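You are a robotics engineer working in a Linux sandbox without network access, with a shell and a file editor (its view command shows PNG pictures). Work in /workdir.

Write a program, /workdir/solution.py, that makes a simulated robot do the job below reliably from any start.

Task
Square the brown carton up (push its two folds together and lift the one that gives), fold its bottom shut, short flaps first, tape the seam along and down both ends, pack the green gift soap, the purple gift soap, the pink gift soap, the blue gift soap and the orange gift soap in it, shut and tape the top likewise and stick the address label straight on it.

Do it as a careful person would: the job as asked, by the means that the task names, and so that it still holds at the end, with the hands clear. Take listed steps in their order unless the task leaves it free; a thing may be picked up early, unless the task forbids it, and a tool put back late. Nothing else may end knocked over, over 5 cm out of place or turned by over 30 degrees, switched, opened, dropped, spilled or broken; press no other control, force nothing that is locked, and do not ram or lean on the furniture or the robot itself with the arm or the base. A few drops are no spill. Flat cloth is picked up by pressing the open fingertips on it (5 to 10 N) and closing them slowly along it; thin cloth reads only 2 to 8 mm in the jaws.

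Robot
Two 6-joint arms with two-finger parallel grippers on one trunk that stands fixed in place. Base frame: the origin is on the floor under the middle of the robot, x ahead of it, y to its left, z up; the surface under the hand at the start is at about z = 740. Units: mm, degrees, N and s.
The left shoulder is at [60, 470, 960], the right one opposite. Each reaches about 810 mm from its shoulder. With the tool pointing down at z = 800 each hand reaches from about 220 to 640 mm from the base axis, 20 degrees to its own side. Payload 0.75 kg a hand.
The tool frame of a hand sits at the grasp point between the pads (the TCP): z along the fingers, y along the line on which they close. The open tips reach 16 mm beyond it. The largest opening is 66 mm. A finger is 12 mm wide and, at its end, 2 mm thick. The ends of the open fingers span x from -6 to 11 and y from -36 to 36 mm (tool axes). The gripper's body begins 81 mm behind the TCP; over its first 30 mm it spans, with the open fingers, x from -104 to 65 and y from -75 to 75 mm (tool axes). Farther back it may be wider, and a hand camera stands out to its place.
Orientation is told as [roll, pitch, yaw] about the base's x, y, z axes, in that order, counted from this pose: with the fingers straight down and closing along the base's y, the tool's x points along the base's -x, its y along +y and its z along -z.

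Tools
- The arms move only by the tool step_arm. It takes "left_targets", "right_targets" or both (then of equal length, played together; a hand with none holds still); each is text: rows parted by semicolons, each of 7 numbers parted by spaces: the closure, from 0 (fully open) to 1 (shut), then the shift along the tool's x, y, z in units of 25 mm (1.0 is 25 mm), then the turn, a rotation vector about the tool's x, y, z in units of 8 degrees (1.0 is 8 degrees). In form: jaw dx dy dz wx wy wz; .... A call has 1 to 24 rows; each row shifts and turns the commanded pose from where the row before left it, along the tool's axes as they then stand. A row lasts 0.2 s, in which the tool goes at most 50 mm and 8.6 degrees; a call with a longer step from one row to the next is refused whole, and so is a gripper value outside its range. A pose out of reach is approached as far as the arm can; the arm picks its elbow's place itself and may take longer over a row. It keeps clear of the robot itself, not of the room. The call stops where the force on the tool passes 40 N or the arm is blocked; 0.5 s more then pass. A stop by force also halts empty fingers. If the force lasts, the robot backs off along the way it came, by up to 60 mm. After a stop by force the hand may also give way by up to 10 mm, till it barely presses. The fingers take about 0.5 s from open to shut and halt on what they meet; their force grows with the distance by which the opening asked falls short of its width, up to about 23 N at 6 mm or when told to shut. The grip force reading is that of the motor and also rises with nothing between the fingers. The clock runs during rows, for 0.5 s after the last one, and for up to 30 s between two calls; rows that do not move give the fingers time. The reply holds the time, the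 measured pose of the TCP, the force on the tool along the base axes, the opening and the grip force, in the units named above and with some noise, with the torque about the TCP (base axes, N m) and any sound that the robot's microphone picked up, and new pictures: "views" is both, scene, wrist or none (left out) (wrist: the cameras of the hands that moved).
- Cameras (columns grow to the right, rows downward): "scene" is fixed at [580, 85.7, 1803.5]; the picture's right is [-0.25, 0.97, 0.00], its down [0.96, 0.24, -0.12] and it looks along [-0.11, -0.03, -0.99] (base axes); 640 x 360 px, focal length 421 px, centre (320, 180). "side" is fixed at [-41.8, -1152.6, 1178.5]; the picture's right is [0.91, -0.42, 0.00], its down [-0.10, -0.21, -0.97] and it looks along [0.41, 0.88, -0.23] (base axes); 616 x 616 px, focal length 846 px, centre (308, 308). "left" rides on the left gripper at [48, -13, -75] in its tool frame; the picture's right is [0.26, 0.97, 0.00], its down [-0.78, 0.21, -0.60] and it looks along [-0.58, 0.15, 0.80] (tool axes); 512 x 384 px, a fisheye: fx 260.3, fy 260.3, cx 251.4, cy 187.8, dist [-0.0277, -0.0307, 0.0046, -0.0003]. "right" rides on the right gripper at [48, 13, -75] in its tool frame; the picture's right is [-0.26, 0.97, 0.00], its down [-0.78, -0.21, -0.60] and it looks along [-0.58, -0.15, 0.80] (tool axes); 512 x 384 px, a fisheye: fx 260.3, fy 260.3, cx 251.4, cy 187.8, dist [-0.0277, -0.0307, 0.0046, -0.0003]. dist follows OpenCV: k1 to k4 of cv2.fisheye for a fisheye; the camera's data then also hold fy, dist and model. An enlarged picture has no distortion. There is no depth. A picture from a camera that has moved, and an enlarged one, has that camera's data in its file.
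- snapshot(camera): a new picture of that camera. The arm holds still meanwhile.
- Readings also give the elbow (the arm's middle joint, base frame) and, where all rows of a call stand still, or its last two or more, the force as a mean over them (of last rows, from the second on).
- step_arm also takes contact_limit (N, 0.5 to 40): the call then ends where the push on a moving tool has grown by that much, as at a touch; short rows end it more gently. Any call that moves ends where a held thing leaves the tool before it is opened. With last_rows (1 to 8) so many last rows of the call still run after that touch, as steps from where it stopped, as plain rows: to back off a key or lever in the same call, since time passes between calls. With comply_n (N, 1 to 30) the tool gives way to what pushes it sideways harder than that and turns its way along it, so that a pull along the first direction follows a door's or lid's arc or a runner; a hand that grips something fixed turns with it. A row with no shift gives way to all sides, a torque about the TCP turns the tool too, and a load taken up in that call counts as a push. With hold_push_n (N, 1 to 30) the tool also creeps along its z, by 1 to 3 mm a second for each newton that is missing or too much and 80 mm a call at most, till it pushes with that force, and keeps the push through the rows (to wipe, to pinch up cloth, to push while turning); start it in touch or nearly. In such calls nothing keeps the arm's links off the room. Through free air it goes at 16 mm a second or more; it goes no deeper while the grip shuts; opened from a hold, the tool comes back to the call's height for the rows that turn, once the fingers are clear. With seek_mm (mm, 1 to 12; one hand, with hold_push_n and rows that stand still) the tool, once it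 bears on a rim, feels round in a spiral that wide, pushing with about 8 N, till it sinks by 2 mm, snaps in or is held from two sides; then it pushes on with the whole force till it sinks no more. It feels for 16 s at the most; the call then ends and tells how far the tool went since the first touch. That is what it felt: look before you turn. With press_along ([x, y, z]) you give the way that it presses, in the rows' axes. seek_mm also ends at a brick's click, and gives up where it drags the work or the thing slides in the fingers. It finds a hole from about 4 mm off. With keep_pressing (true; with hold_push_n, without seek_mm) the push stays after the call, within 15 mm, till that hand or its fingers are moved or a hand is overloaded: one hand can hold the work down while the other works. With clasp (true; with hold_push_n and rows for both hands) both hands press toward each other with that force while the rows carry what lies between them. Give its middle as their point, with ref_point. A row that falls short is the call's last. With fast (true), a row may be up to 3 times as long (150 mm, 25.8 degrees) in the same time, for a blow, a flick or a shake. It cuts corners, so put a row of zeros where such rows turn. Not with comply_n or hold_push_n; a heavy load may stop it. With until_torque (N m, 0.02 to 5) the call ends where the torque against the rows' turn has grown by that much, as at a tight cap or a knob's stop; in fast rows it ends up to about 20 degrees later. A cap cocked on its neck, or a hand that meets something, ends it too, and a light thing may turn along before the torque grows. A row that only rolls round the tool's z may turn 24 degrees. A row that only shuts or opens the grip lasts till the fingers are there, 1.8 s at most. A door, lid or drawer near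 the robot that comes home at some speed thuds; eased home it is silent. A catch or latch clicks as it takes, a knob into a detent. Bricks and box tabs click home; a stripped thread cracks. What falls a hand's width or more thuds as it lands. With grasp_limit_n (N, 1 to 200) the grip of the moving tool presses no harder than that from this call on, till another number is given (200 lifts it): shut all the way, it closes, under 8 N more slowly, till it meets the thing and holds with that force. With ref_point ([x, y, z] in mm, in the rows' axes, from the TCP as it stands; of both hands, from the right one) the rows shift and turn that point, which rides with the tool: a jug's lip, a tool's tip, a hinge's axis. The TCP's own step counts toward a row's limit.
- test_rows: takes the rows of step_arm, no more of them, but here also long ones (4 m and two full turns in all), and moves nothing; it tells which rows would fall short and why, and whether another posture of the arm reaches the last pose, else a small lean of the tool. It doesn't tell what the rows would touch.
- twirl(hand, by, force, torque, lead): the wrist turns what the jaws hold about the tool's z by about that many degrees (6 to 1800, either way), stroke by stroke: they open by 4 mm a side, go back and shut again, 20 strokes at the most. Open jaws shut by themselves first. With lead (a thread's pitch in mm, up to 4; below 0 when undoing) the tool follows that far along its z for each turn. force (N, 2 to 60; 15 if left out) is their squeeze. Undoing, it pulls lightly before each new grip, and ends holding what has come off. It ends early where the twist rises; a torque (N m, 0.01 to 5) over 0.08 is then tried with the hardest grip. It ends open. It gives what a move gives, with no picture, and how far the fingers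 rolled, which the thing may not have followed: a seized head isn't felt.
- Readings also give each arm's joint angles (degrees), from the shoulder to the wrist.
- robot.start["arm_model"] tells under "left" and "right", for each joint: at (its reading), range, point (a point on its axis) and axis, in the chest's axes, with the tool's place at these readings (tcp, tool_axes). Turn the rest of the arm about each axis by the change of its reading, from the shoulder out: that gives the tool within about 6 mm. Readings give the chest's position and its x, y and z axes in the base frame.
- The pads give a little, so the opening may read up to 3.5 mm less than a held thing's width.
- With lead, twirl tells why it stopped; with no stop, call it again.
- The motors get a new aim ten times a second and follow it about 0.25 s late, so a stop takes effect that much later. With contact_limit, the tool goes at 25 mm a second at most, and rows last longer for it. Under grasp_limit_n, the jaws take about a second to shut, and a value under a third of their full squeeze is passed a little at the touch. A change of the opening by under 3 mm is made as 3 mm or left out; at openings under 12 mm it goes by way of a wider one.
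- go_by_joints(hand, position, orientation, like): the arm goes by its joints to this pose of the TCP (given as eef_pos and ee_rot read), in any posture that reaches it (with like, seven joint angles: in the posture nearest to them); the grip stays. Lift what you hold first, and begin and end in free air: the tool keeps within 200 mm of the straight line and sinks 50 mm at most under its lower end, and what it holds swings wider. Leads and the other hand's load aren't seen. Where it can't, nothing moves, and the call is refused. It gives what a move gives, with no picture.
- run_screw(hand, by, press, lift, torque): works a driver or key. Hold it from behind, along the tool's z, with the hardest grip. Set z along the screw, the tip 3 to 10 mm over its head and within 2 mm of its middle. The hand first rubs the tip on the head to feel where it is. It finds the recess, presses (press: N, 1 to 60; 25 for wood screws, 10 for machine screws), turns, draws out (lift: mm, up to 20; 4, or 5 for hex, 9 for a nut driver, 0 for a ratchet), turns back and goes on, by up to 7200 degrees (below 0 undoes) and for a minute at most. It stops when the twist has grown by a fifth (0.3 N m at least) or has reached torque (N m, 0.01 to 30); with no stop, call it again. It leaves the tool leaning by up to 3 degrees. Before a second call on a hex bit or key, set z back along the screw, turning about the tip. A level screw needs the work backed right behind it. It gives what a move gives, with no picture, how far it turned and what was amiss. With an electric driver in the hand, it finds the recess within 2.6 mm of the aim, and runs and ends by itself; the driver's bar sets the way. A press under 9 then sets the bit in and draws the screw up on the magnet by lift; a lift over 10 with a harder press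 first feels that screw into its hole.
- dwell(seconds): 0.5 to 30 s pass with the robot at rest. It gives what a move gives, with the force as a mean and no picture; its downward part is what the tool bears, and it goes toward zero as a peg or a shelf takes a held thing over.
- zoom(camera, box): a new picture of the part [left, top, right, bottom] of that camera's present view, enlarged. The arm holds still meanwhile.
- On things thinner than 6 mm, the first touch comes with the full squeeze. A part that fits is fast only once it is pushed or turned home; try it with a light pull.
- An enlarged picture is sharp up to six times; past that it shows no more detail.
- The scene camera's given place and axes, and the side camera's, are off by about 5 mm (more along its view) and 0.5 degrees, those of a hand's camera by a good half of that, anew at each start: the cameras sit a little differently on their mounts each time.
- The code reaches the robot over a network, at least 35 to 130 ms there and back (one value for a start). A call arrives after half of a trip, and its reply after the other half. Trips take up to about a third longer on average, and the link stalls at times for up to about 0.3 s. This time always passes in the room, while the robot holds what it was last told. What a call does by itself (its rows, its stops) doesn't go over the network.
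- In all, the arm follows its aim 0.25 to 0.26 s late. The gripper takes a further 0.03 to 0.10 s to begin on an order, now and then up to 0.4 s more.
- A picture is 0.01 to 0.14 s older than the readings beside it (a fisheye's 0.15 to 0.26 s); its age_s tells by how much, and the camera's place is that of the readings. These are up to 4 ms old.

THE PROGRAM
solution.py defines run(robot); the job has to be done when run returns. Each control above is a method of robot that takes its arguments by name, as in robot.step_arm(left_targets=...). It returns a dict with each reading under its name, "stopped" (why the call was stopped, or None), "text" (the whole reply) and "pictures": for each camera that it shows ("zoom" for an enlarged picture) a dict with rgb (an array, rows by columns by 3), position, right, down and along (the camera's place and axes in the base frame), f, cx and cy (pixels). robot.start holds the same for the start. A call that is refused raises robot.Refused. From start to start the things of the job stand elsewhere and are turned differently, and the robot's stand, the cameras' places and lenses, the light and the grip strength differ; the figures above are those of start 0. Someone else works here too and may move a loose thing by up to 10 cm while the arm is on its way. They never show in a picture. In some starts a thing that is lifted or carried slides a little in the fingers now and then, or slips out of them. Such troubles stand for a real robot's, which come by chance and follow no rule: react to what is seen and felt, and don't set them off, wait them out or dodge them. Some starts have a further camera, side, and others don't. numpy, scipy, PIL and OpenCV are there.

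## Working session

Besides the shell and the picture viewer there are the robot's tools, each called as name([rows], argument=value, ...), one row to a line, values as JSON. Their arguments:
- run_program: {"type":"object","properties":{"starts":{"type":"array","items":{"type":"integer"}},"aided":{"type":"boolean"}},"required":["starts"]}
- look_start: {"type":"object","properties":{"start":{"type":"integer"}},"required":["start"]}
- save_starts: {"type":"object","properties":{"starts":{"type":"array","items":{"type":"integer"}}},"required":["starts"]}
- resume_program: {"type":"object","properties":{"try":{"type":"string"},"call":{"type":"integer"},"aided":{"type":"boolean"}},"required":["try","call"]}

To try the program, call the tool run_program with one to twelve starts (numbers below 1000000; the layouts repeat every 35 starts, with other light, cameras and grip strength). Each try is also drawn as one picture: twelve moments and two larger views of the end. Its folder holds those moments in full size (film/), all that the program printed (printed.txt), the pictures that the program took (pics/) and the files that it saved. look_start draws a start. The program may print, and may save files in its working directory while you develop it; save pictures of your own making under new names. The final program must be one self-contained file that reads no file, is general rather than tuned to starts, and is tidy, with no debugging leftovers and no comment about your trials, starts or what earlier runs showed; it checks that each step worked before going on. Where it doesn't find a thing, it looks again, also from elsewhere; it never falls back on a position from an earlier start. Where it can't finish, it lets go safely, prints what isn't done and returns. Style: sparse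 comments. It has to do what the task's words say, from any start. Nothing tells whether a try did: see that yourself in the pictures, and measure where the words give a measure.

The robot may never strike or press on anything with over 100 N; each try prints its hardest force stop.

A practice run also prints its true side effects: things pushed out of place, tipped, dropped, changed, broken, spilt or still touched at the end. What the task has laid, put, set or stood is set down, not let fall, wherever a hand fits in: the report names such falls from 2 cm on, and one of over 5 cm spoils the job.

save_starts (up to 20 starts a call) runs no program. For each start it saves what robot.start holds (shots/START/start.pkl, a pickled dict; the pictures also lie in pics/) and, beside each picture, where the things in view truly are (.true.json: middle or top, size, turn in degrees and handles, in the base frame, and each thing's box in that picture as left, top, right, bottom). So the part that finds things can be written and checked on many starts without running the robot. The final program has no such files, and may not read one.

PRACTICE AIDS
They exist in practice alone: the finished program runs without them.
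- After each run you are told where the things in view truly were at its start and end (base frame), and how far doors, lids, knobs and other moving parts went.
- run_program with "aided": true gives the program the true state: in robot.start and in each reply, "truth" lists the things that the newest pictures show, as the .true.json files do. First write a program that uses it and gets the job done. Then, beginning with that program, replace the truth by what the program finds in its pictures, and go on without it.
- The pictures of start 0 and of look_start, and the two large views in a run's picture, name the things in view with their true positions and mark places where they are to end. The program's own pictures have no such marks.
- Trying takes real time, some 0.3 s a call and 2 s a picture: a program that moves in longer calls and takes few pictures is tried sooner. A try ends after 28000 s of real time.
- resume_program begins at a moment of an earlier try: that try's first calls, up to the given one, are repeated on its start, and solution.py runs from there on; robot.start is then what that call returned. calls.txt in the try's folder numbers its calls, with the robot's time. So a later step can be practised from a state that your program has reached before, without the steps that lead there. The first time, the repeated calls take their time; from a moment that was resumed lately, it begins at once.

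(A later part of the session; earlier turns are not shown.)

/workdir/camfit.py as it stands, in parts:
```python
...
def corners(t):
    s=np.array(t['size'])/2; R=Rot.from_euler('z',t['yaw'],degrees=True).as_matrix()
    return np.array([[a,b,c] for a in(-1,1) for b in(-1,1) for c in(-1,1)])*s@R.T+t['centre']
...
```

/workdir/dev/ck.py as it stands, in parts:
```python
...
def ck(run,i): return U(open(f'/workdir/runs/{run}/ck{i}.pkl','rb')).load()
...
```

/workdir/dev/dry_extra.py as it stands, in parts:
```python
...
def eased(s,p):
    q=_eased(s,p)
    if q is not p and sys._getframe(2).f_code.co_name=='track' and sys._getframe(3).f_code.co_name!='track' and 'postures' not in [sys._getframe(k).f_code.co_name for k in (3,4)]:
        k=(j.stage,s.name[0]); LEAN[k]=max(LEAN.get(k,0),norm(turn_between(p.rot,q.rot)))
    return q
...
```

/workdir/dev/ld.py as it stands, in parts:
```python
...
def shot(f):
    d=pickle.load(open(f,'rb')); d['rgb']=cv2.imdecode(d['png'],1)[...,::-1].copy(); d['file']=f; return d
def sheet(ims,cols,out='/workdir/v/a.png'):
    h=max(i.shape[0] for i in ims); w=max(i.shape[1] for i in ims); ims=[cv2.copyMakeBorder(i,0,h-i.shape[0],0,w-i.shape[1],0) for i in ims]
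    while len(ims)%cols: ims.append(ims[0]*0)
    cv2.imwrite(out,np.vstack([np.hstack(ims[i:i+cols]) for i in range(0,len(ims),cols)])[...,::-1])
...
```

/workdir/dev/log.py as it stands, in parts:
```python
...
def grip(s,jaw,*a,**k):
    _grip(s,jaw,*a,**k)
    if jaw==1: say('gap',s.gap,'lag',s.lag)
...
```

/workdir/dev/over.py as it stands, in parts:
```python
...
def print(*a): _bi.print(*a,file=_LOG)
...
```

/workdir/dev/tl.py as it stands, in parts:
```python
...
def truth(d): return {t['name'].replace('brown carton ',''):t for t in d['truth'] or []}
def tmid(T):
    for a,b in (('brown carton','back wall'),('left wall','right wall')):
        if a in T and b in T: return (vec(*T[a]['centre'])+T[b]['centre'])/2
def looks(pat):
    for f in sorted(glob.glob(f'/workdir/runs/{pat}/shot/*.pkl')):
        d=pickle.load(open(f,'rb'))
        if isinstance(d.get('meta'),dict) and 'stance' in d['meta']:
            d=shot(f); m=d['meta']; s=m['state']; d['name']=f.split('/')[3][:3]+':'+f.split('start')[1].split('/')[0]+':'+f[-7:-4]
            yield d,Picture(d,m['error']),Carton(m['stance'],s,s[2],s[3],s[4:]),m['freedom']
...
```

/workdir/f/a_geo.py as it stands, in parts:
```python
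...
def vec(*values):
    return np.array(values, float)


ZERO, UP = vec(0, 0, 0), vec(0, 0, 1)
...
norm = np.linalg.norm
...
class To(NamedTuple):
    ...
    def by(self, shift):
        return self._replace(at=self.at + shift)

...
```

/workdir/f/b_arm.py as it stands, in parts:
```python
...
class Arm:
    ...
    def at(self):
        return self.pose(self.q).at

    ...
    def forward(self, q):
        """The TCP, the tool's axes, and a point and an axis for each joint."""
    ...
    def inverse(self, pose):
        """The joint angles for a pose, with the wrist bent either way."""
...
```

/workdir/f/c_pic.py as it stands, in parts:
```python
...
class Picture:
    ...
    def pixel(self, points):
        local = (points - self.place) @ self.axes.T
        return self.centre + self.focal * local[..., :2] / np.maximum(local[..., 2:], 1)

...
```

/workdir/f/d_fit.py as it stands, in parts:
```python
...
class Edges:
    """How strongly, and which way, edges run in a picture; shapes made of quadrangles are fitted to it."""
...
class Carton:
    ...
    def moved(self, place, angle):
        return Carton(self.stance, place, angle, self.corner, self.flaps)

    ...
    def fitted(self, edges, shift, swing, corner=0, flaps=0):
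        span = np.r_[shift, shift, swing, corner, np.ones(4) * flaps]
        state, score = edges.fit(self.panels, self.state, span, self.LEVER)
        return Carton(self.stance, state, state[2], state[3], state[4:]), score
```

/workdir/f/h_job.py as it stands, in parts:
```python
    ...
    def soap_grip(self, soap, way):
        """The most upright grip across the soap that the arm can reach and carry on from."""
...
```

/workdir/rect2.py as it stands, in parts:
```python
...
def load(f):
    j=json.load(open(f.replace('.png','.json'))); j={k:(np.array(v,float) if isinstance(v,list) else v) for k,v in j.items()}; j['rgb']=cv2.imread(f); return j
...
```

```bash
cd /workdir && cat dev/ck.py dev/t_gl.py dev/show.py dev/ed.py dev/tl.py; ls runs | tail -20
```

```text
from ld import *
import os
G=code(*sorted(f for f in os.listdir('/workdir/f') if f.endswith('.py'))); globals().update(G)
class U(pickle.Unpickler):
    def persistent_load(s,i): return None if i=='robot' else G[i]
def ck(run,i): return U(open(f'/workdir/runs/{run}/ck{i}.pkl','rb')).load()
def hand_picture(job,d):
    arm=getattr(job,d['camera']); z=arm.zero; arm.zero=0*z; s=arm.side
    import json
    ax=np.array([d[k] for k in('right','down','along')],float)
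    return ax
def truth(d): return {t['name'].replace('brown carton ',''):t for t in d['truth'] or []}
from ck import *
import time
ims=[]
for s in (5,20,30):
    k=0
    for f in sorted(glob.glob(f'/workdir/runs/107_start{s}/shot/*.pkl')):
        d=pickle.load(open(f,'rb'))
        if d['camera']=='left' and d['tag'].startswith('pack'):
            k+=1
            if k%3!=1: continue
            d=shot(f); col=d['tag'].split()[2]; job=ck(f'107_start{s}',8+len([1 for _ in range(0,k,3)])); arm=job.left; t0=time.time()
            e=job.soaps[col]; grip,_=job.soap_grip(e,[]); q=arm.posture(grip.by(UP*85)); best=None
            for q in arm.inverse(arm.eased(grip.by(UP*85))):
                (tcp,rot,_),(rt,rr,_)=arm.forward(q),arm.forward(q-arm.zero); m=norm(rt+rr@vec(48,-13,-75)-d['position'])
                if best is None or m<best[0]: best=m,tcp,rot,rt,rr
            m,tcp,rot,rt,rr=best; place=vec(*d['position']); tw=rot@rr.T
            p=Picture(d,np.r_[tcp+tw@(place-rt)-place,turn_between(np.eye(3),tw)])
            S=find_soaps(p,e.middle,150); T=truth(d).get(col+' gift soap')
            print(s,col,'%.0f'%m,'scene-true',T and (e.middle-T['centre'])[:2].round(),[((x.middle-e.middle)[:2].round().tolist(),round(wrap(x.angle-e.angle,180)),list(WRAPPERS)[likeness(p,x).argmax()],round(likeness(p,x).max(),2)) for x in S],'%.1fs'%(time.time()-t0))
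            im=p.rgb.copy()
            for x in S+[e]: cv2.polylines(im,[p.pixel(np.array([x.at(a,b) for a,b in((-39,-25),(39,-25),(39,25),(-39,25))])).astype(np.int32)],True,(255,0,0) if x is e else (0,255,255))
            ims.append(cv2.resize(im,None,fx=.66,fy=.66,interpolation=3))
sheet(ims,4)
"show.py cols scale run:start:n,n,n ..."
from ld import *
cols,sc=int(sys.argv[1]),float(sys.argv[2]); ims=[]
for a in sys.argv[3:]:
    r,s,ns=a.split(':'); D=glob.glob(f'/workdir/runs/{r}_start{s}')[0]; have=sorted(int(f[-8:-4]) for f in glob.glob(D+'/shot/*.pkl'))
    for n in ns.split(','):
        for k in ([h for h in have if int(n.split('-')[0])<=h<=int(n.split('-')[1])] if '-' in n else [min(have,key=lambda h:abs(h-int(n)))]):
            d=shot(f'{D}/shot/{k:04d}.pkl'); im=d['rgb']; f=sc*640/im.shape[1] if im.shape[1]>im.shape[0] else sc*480/im.shape[0]; im=cv2.resize(im,None,fx=f,fy=f,interpolation=cv2.INTER_AREA); cv2.putText(im,f'{s}#{k}',(4,16),0,.55,(255,255,0),2); ims.append(im)
sheet(ims,cols)
import os; os.chdir('/workdir')
def sub(f,a,b,n=1):
    if '/' not in f: f=[ 'f/'+x for x in sorted(os.listdir('f')) if x.startswith(f) and x.endswith('.py')][0]
    s=open(f).read(); assert s.count(a)>=1,(f,a)
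    assert n!=1 or s.count(a)==1,('many',f,a)
    open(f,'w').write(s.replace(a,b))
def cut(f,a,b,new):
    "replace from a up to (not including) b"
    f=[ 'f/'+x for x in sorted(os.listdir('f')) if x.startswith(f) and x.endswith('.py')][0]
    s=open(f).read(); i=s.index(a); j=s.index(b,i+1) if b else len(s); open(f,'w').write(s[:i]+new+s[j:])
"offline test of the carton fits on saved look pictures"
from ld import *
import os,time
G=code('a_geo.py','b_arm.py','c_pic.py','d_fit.py','e_see.py'); globals().update(G)
def truth(d): return {t['name'].replace('brown carton ',''):t for t in d['truth'] or []}
def tmid(T):
    for a,b in (('brown carton','back wall'),('left wall','right wall')):
        if a in T and b in T: return (vec(*T[a]['centre'])+T[b]['centre'])/2
def looks(pat):
    for f in sorted(glob.glob(f'/workdir/runs/{pat}/shot/*.pkl')):
        d=pickle.load(open(f,'rb'))
        if isinstance(d.get('meta'),dict) and 'stance' in d['meta']:
            d=shot(f); m=d['meta']; s=m['state']; d['name']=f.split('/')[3][:3]+':'+f.split('start')[1].split('/')[0]+':'+f[-7:-4]
            yield d,Picture(d,m['error']),Carton(m['stance'],s,s[2],s[3],s[4:]),m['freedom']
if __name__=='__main__':
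    for n in (309,313):
        T=truth(shot(f'/workdir/runs/107_start5/shot/{n:04d}.pkl')); print(n,{k[:5]:(v['centre'],v['yaw']) for k,v in T.items() if 'gift' in k})
    for d,p,e,fr in looks('107*'):
        if 'pack' in d['tag'] or e.corner<5: continue
        E=Edges(p,e.middle); near,s=e.fitted(E,20,10,**fr); far,r=e.fitted(E,130,35); m=tmid(truth(d))
        print(d['name'],e.stance[:8],e.flaps.round(),'%.2f %.2f'%(s,r),(far.top-near.top)[:2].round(),'' if m is None else (m-near.middle)[:2].round())
106_start0
106_start1
106_start10
106_start18
106_start2
106_start24
106_start27
106_start28
106_start31
106_start32
106_start33
106_start6
107_start13
107_start20
107_start30
107_start33
107_start5
108_start20
109_start20
110_start20
```

```bash
cd /workdir/dev && sed -i "s/job=ck(f'107_start{s}',8+len(\[1 for _ in range(0,k,3)\]));/job=ck(f'107_start{s}',8+len([1 for _ in range(0,k,3)]))[2];/" t_gl.py && python3 t_gl.py 2>&1 | cut -c1-230
```

```text
5 green 15 scene-true [-7. -2.] [([0.0, 3.0], 0, 'green', np.float32(0.46)), ([81.0, 26.0], -5, 'pink', np.float32(0.41)), ([29.0, -101.0], -6, 'pink', np.float32(0.12))] 0.9s
20 green 15 scene-true [-5. -3.] [] 0.2s
20 purple 15 scene-true [-5. -4.] [([-86.0, -4.0], 11, 'blue', np.float32(0.39)), ([1.0, 7.0], 1, 'purple', np.float32(0.31))] 0.3s
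20 pink 16 scene-true [-4. -3.] [] 0.2s
20 blue 16 scene-true [-3. -4.] [([-1.0, 7.0], 2, 'blue', np.float32(0.39)), ([-93.0, -62.0], 88, 'orange', np.float32(0.77))] 0.5s
20 orange 15 scene-true [-3. -3.] [([-2.0, 6.0], 1, 'orange', np.float32(0.8))] 0.2s
30 green 15 scene-true [ 8. -1.] [([82.0, -25.0], -5, 'pink', np.float32(0.49)), ([0.0, -1.0], -1, 'green', np.float32(0.47)), ([49.0, -133.0], 1, 'pink', np.float32(0.03)), ([-32.0, -106.0], -7, 'purple', np.float32(0.37))] 0.9s
30 purple 16 scene-true [ 7. -2.] [([82.0, -25.0], 8, 'blue', np.float32(0.43)), ([1.0, -0.0], -1, 'purple', np.float32(0.39))] 0.3s
30 pink 15 scene-true [ 9. -2.] [([0.0, -1.0], 0, 'pink', np.float32(0.51)), ([-32.0, -107.0], 7, 'blue', np.float32(0.44))] 0.3s
30 blue 15 scene-true [ 7. -2.] [([-69.0, 25.0], 85, 'orange', np.float32(0.09))] 0.4s
30 orange 15 scene-true [ 8. -3.] [([-61.0, 33.0], 82, 'orange', np.float32(0.1))] 0.3s
```

View /workdir/v/a.png

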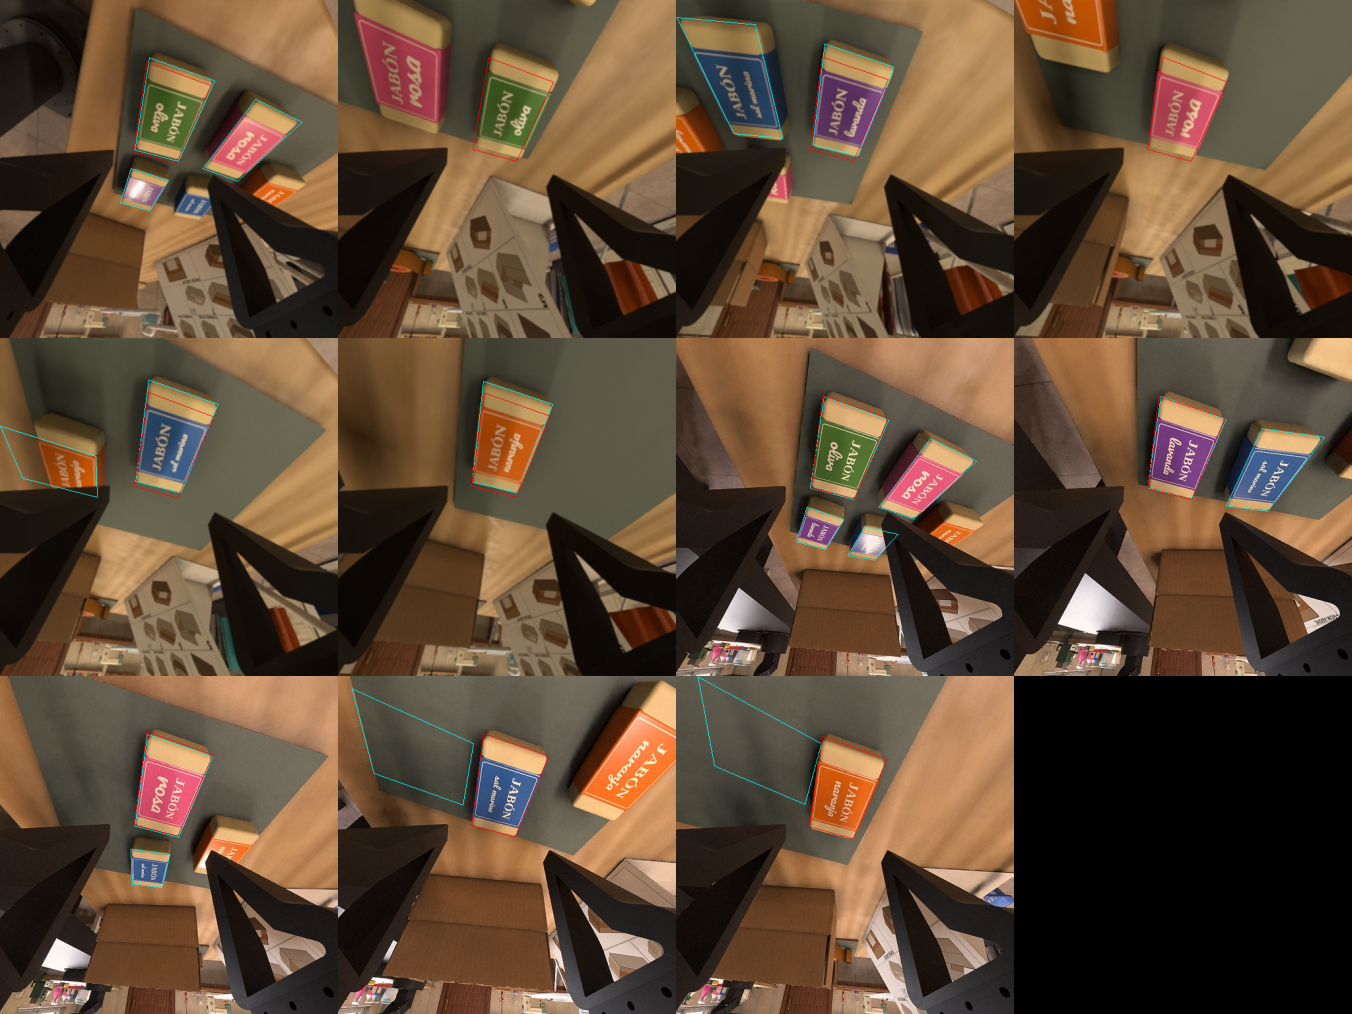

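```bash
cd /workdir && tail -12 runs/107_start5/log.txt | cut -c1-260; grep -n "zero" runs/107_start*/log.txt | cut -c1-200; ls runs/107_start5/shot | tail -5; python3 dev/show.py 3 .7 107:5:309-320
```

```text
0308.pkl
0309.pkl
0313.pkl
0316.pkl
0317.pkltail: cannot open 'runs/107_start5/log.txt' for reading: No such file or directory
grep: runs/107_start*/log.txt: No such file or directory
```

View /workdir/v/a.png

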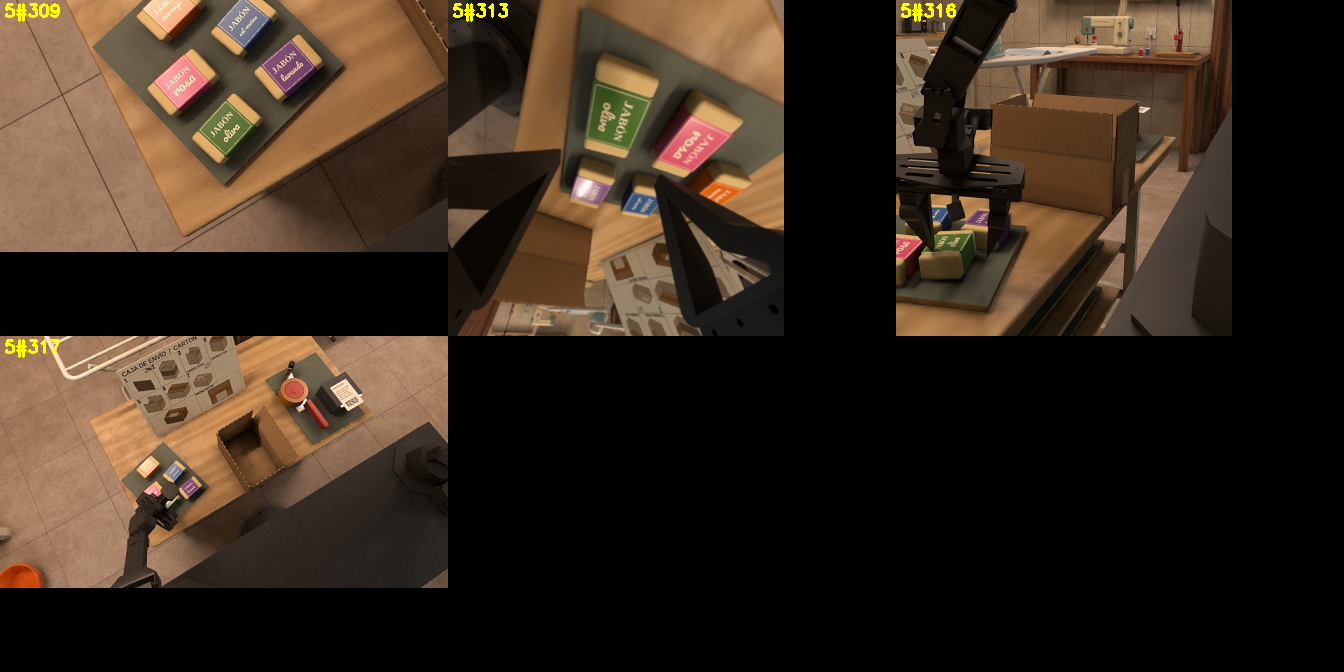

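```bash
cd /workdir && ls runs/107_start5 | head -30; tail -8 runs/107_start5/printed.txt | cut -c1-260; grep -h "zero" runs/107_start*/printed.txt | cut -c1-200; sed -n 310,318p runs/107_start5/calls.txt | cut -c1-300
```

```text
calls.txt
ck0.pkl
ck1.pkl
ck2.pkl
ck3.pkl
ck4.pkl
ck5.pkl
ck6.pkl
ck7.pkl
ck8.pkl
ck9.pkl
film
film.png
pics
printed.txt
shot
solution.py
#285 look standi [401  28  89  93  -3   2   0  -4] moved [-1  0 -1] true-est [ 7.  -1.5 -1. ] 3 w88 b[90 90 90 90] t[-0 1 -1 1]
#285 == 7 move it to the soaps t557 real733
#285 == 8 spread its flaps t557 real733
#308 look standi [402  27  90  93  -3   3  -5 -31] moved [ 1 -1  0] true-est [ 7.3 -0.8 -1. ] 2 w88 b[90 ? 90 ?] t[-0 1 -28 -4]
#308 == 9 pack the green soap t610 real796
#315 STOP stopped in row 4 (left hand): the force on the tool passed its limit at 69 N (the readings are from after the stop); the commanded
#315 FAILED Trouble('stopped in row 4 (left hand): the force on the tool passed its limit at 69 N (the readings are from after the stop); the commanded pose is now the measured one') ['<lambda>:908', 'pack:1317', 'go:390', 'move:1562', 'move:383']
#317 w88 b[90 90 ? 90] t[? ? ? -4]
#46 zero [ 1.  -0.3 -0.3 -0.4 -2.   6.4] [ 2.1 -0.  -0.1 -6.6 -0.3 -2.9] bounds 262 -306 133 Thing(middle=array([646. , -89.4, 740. ]), angle=np.float64(0.0)) n 10
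#52 zero [-0.8 -0.3 -0.2  2.3  1.7 -2.1] [ 0.6  0.   0.3 -1.2 -0.  -4.3] bounds 256 -236 253 Thing(middle=array([636. ,  -1.3, 740. ]), angle=np.float64(0.0)) n 10
#52 zero [ 0.6 -0.2 -0.3  0.3 -1.9  1.9] [-0.3 -0.3 -0.3 -0.9  1.2  1.7] bounds 214 -223 246 Thing(middle=array([594. , -20.4, 740. ]), angle=np.float64(0.0)) n 10
#47 zero [-1.3 -0.2  0.1  1.7  1.8  1.6] [ 0.8  0.  -0.1 -1.2 -0.9 -0.6] bounds 304 -110 342 Thing(middle=array([648. ,  99.4, 740. ]), angle=np.float64(5.0)) n 10
#53 zero [ 1.8 -0.1  0.  -3.5  1.4 -1.8] [ 0.5 -0.1 -0.1 -0.8  2.3  1.9] bounds 300 -216 232 Thing(middle=array([670. , -13.3, 740. ]), angle=np.float64(1.0)) n 10
310 618.7 s step_arm
311 619.8 s step_arm
312 620.8 s step_arm
313 620.9 s zoom
314 622.2 s step_arm
315 623.8 s step_arm
316 623.9 s zoom
317 624.0 s snapshot
```

```bash
cd /workdir/dev && cat > t_gl2.py <<'E'
from ck import *
ims=[]
for s,n in ((5,313),(20,None),(30,None)):
    for f in sorted(glob.glob(f'/workdir/runs/107_start{s}/shot/*.pkl')):
        d=pickle.load(open(f,'rb'))
        if d['camera']=='left' and d['tag'].startswith('pack'): break
    d=shot(f); print(f,d['rgb'].shape,{k:np.round(v,3) for k,v in d.items() if k in('position','f','cx','cy','right','down','along')})
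    p=Picture(d)
    # tool frame from the camera's given mount
    job=ck(f'107_start{s}',9)[2]; arm=job.left; e=job.soaps['green']; grip,_=job.soap_grip(e,[])
    q=min(arm.inverse(arm.eased(grip.by(UP*100))),key=lambda q:norm(arm.forward(q-arm.zero)[0]+arm.forward(q-arm.zero)[1]@vec(48,-13,-75)-d['position']))
    tcp,rot,_=arm.forward(q-arm.zero); print(q.round(),(tcp+rot@vec(48,-13,-75)-d['position']).round(1),tcp.round(),grip.at.round(),e.angle)
    im=p.rgb.copy()
    for P in p.pixel(tcp+np.array([(x,y,16) for x in(-6,11) for y in(-33,33)]+[(2.7,-34,13.3),(2.7,34,13.3)])@rot.T): cv2.circle(im,tuple(int(v) for v in P),2,(0,255,255),-1)
    for up in (0,):
        P=p.pixel(tcp-UP*(100-14)+np.array([(x,y,16) for x,y in((-6,-33),(11,-33),(11,33),(-6,33))])@rot.T); cv2.polylines(im,[P.astype(np.int32)],True,(255,0,0))
    ims.append(im)
sheet(ims,3)
E
python3 t_gl2.py
```

```text
/workdir/runs/107_start5/shot/0313.pkl (512, 512, 3) {'position': array([355.4, 442.6, 921.7]), 'right': array([ 0.8,  0.6, -0.1]), 'down': array([ 0.4, -0.4,  0.8]), 'along': array([ 0.5, -0.7, -0.6]), 'f': np.float64(234.3), 'cx': np.float64(244.0), 'cy': np.float64(299.5)}
[  5.   1. 124.  21.  48. -74.] [-1.2  1.7 30. ] [394. 387. 895.] [387. 381. 777.] 108.25512300485192
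/workdir/runs/107_start20/shot/0335.pkl (512, 512, 3) {'position': array([584.2, 361.5, 919. ]), 'right': array([ 0.9,  0.4, -0. ]), 'down': array([ 0.3, -0.6,  0.8]), 'along': array([ 0.3, -0.7, -0.6]), 'f': np.float64(234.3), 'cx': np.float64(244.0), 'cy': np.float64(299.5)}
[ 13.  43.  57.  12.  71. -70.] [-0.8  5.1 28.5] [612. 306. 888.] [610. 303. 777.] 99.6191150289719
/workdir/runs/107_start30/shot/0309.pkl (512, 512, 3) {'position': array([353.5, 488.2, 921.2]), 'right': array([ 1. , -0. , -0.1]), 'down': array([ 0.1, -0.6,  0.8]), 'along': array([-0.1, -0.8, -0.6]), 'f': np.float64(234.3), 'cx': np.float64(244.0), 'cy': np.float64(299.5)}
[  -1.    1.  125.   17.   61. -115.] [-0.2  4.1 29.2] [347. 425. 891.] [354. 419. 777.] 76.70016149290615
```

View /workdir/v/a.png

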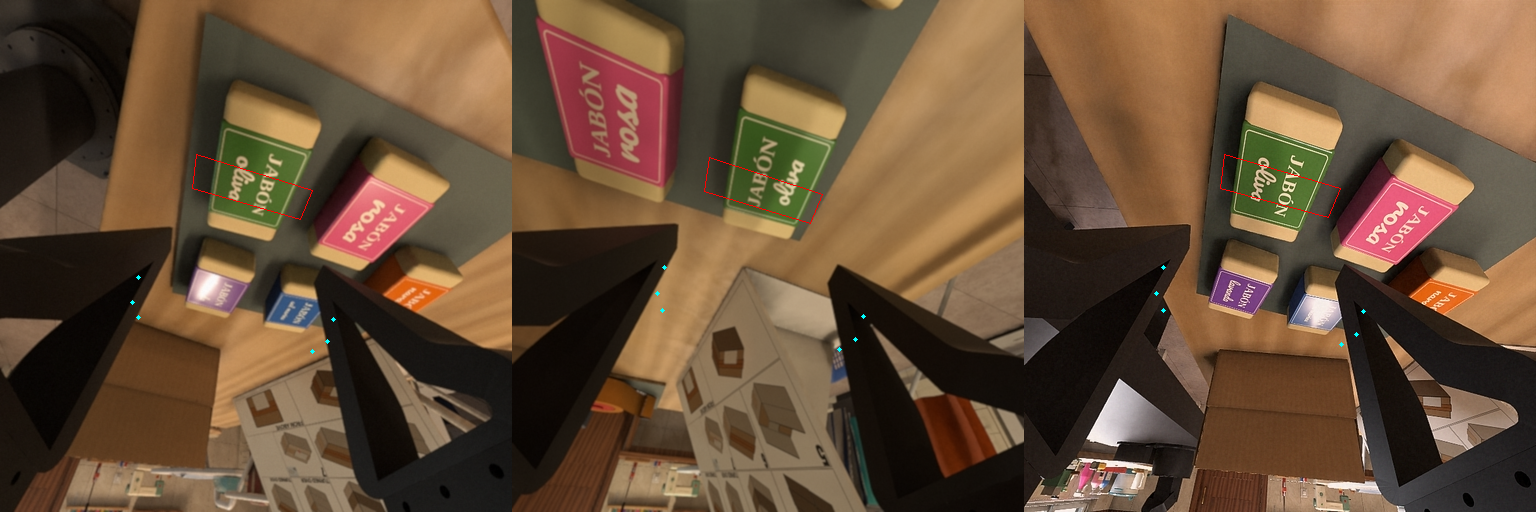

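```bash
cd /workdir/dev && sed -i 's/grip.by(UP\*100)/grip.by(UP*70)/; s/UP\*(100-14)/UP*(70-14)/; s/    tcp,rot,_=arm.forward(q-arm.zero); print/    M=np.array([[0.26, 0.97, 0.00],[-0.78, 0.21, -0.60],[-0.58, 0.15, 0.80]]); rot=Rotation.from_matrix(p.axes.T@M).as_matrix(); tcp=p.place-rot@vec(48,-13,-75); print/' t_gl2.py && python3 t_gl2.py | grep -v shot
```

```text
[  5.   5. 126.  23.  42. -77.] [0. 0. 0.] [396. 386. 865.] [387. 381. 777.] 108.25512300485192
[ 13.  46.  57.  12.  69. -71.] [0. 0. 0.] [612. 302. 857.] [610. 303. 777.] 99.6191150289719
[  -1.    5.  128.   18.   55. -117.] [0. 0. 0.] [346. 421. 862.] [354. 419. 777.] 76.70016149290615
```

View /workdir/v/a.png

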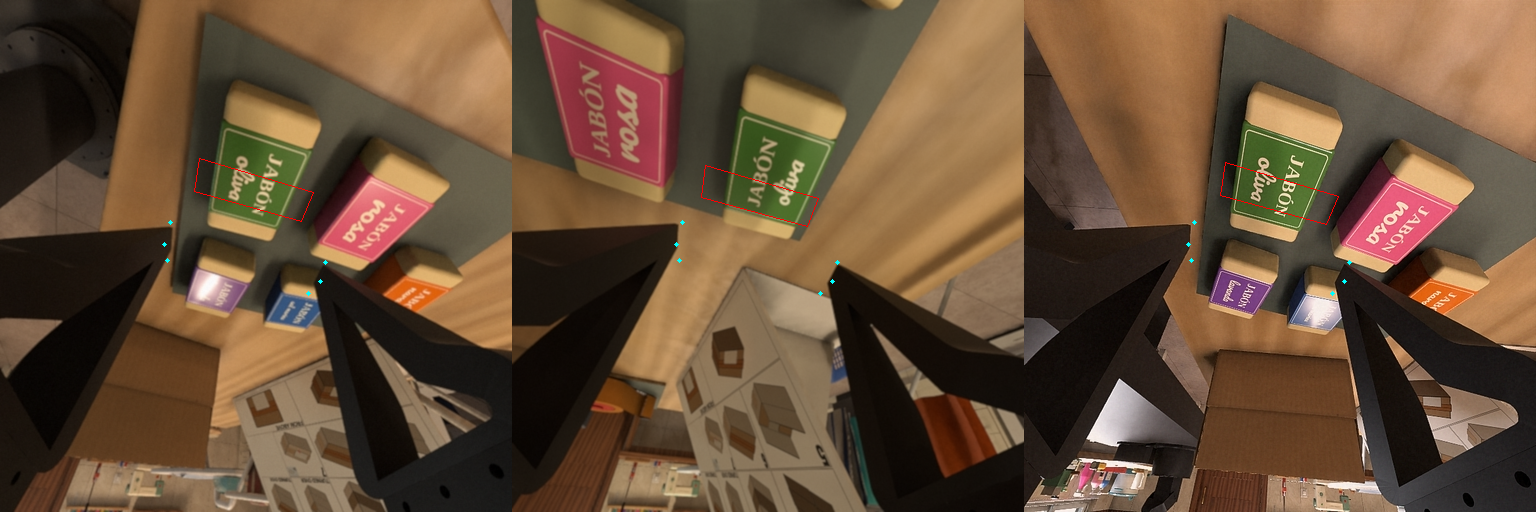

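```bash
cd /workdir/dev && cat > t_sc.py <<'E'
from tl import *
from multiprocessing import Pool
L=[x for pat in sys.argv[1:] for x in looks(pat)]
def f(i):
    d,p,e,fr=L[i]; E=Edges(p,e.middle); near,s=e.fitted(E,20,10,**fr); far,r=e.fitted(E,130,35); m=tmid(truth(d))
    return (e.stance[:8],e.corner<5,tuple((e.flaps/30).round().astype(int).tolist())),round(float(s),2),round(float(r),2),round(norm(far.top-near.top)),d['name']
R=Pool(8).map(f,range(len(L))); D={}
for k,*v in R: D.setdefault(k,[]).append(v)
for k,v in D.items():
    print(k,len(v),'near',np.sort([x[0] for x in v])[[0,len(v)//2,-1]],'odd',[x for x in v if x[2]>12 and x[1]>x[0]*.9 or x[0]<.27])
E
nproc; time python3 t_sc.py '107*' '108*' '109*' '110*' 2>&1 | cut -c1-330
```

```text
2
('lying', np.True_, (0, 0, 0, 0)) 17 near [0.1 0.3 0.5] odd [[0.18, 0.29, 75, '107:20:050'], [0.29, 0.28, 80, '107:20:083'], [0.26, 0.26, 0, '107:20:097'], [0.05, 0.37, 44, '107:30:050'], [0.2, 0.49, 67, '107:33:045'], [0.15, 0.31, 70, '107:5:051']]
('lying', np.False_, (0, 0, 0, 0)) 5 near [0.4 0.5 0.5] odd [[0.41, 0.45, 15, '107:5:107']]
('on its f', np.False_, (0, 0, 0, 0)) 4 near [0.4 0.4 0.4] odd []
('on its f', np.False_, (3, 3, 0, 0)) 4 near [0.4 0.5 0.5] odd []
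('on its f', np.False_, (3, 3, 2, 2)) 4 near [0.3 0.4 0.4] odd []
('on its f', np.False_, (3, 3, 3, 3)) 10 near [0.1 0.3 0.4] odd [[0.15, 0.21, 91, '107:13:194'], [0.2, 0.19, 88, '107:13:244'], [0.18, 0.18, 133, '107:20:214']]
('on its e', np.False_, (0, 0, 0, 0)) 3 near [0.3 0.4 0.4] odd []
('standing', np.False_, (0, 0, 0, 0)) 3 near [0.4 0.4 0.4] odd []
('standing', np.False_, (0, 0, 0, -1)) 15 near [0.4 0.5 0.5] odd []
('standing', np.False_, (3, 3, 2, 2)) 1 near [0.4 0.4 0.4] odd []
('standing', np.False_, (3, 3, 3, 3)) 3 near [0.2 0.2 0.2] odd [[0.22, 0.24, 74, '108:20:549'], [0.22, 0.2, 121, '108:20:603'], [0.22, 0.2, 106, '108:20:640']]
real	1m8.876s
user	2m3.552s
sys	0m8.353s
```

```bash
cd /workdir/dev && cat > t_sc2.py <<'E'
from tl import *
ims=[]
for pat in sys.argv[1:]:
  for d,p,e,fr in looks(pat):
    if e.flaps.min()<80: continue
    E=Edges(p,e.middle); near,s=e.fitted(E,20,10,**fr); m=tmid(truth(d)); im=p.rgb.copy(); t=None
    if m is not None: t,st=e.moved(m,e.angle).fitted(E,12,30)
    print(d['name'],e.stance,round(s,2),None if t is None else (round(st,2),(t.top-e.top).round(),round(t.angle-e.angle)))
    for c,col in ((near,(255,0,0)),(t,(0,255,255))):
        if c is not None:
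            for q in c.corners.reshape(-1,4,3): cv2.polylines(im,[p.pixel(q).astype(np.int32)],True,col)
    cv2.putText(im,d['name'],(4,16),0,.55,(255,255,0),2); ims.append(cv2.resize(im[:,140:500],None,fx=.9,fy=.9,interpolation=3))
sheet(ims,4)
E
python3 t_sc2.py '107_start20' '107_start30' '108*' '110*' 2>&1 | cut -c1-200
```

```text
107:20:214 on its flaps 0.18 (np.float32(0.18), array([-3., -1.,  0.]), 0)
107:20:262 on its flaps 0.32 None
107:30:195 on its flaps 0.33 (np.float32(0.33), array([ 2., -3.,  0.]), 0)
107:30:243 on its flaps 0.36 None
108:20:549 standing 0.22 (np.float32(0.22), array([ 2., -3.,  0.]), 0)
108:20:603 standing 0.22 None
108:20:640 standing 0.22 None
110:20:293 on its flaps 0.33 None
```

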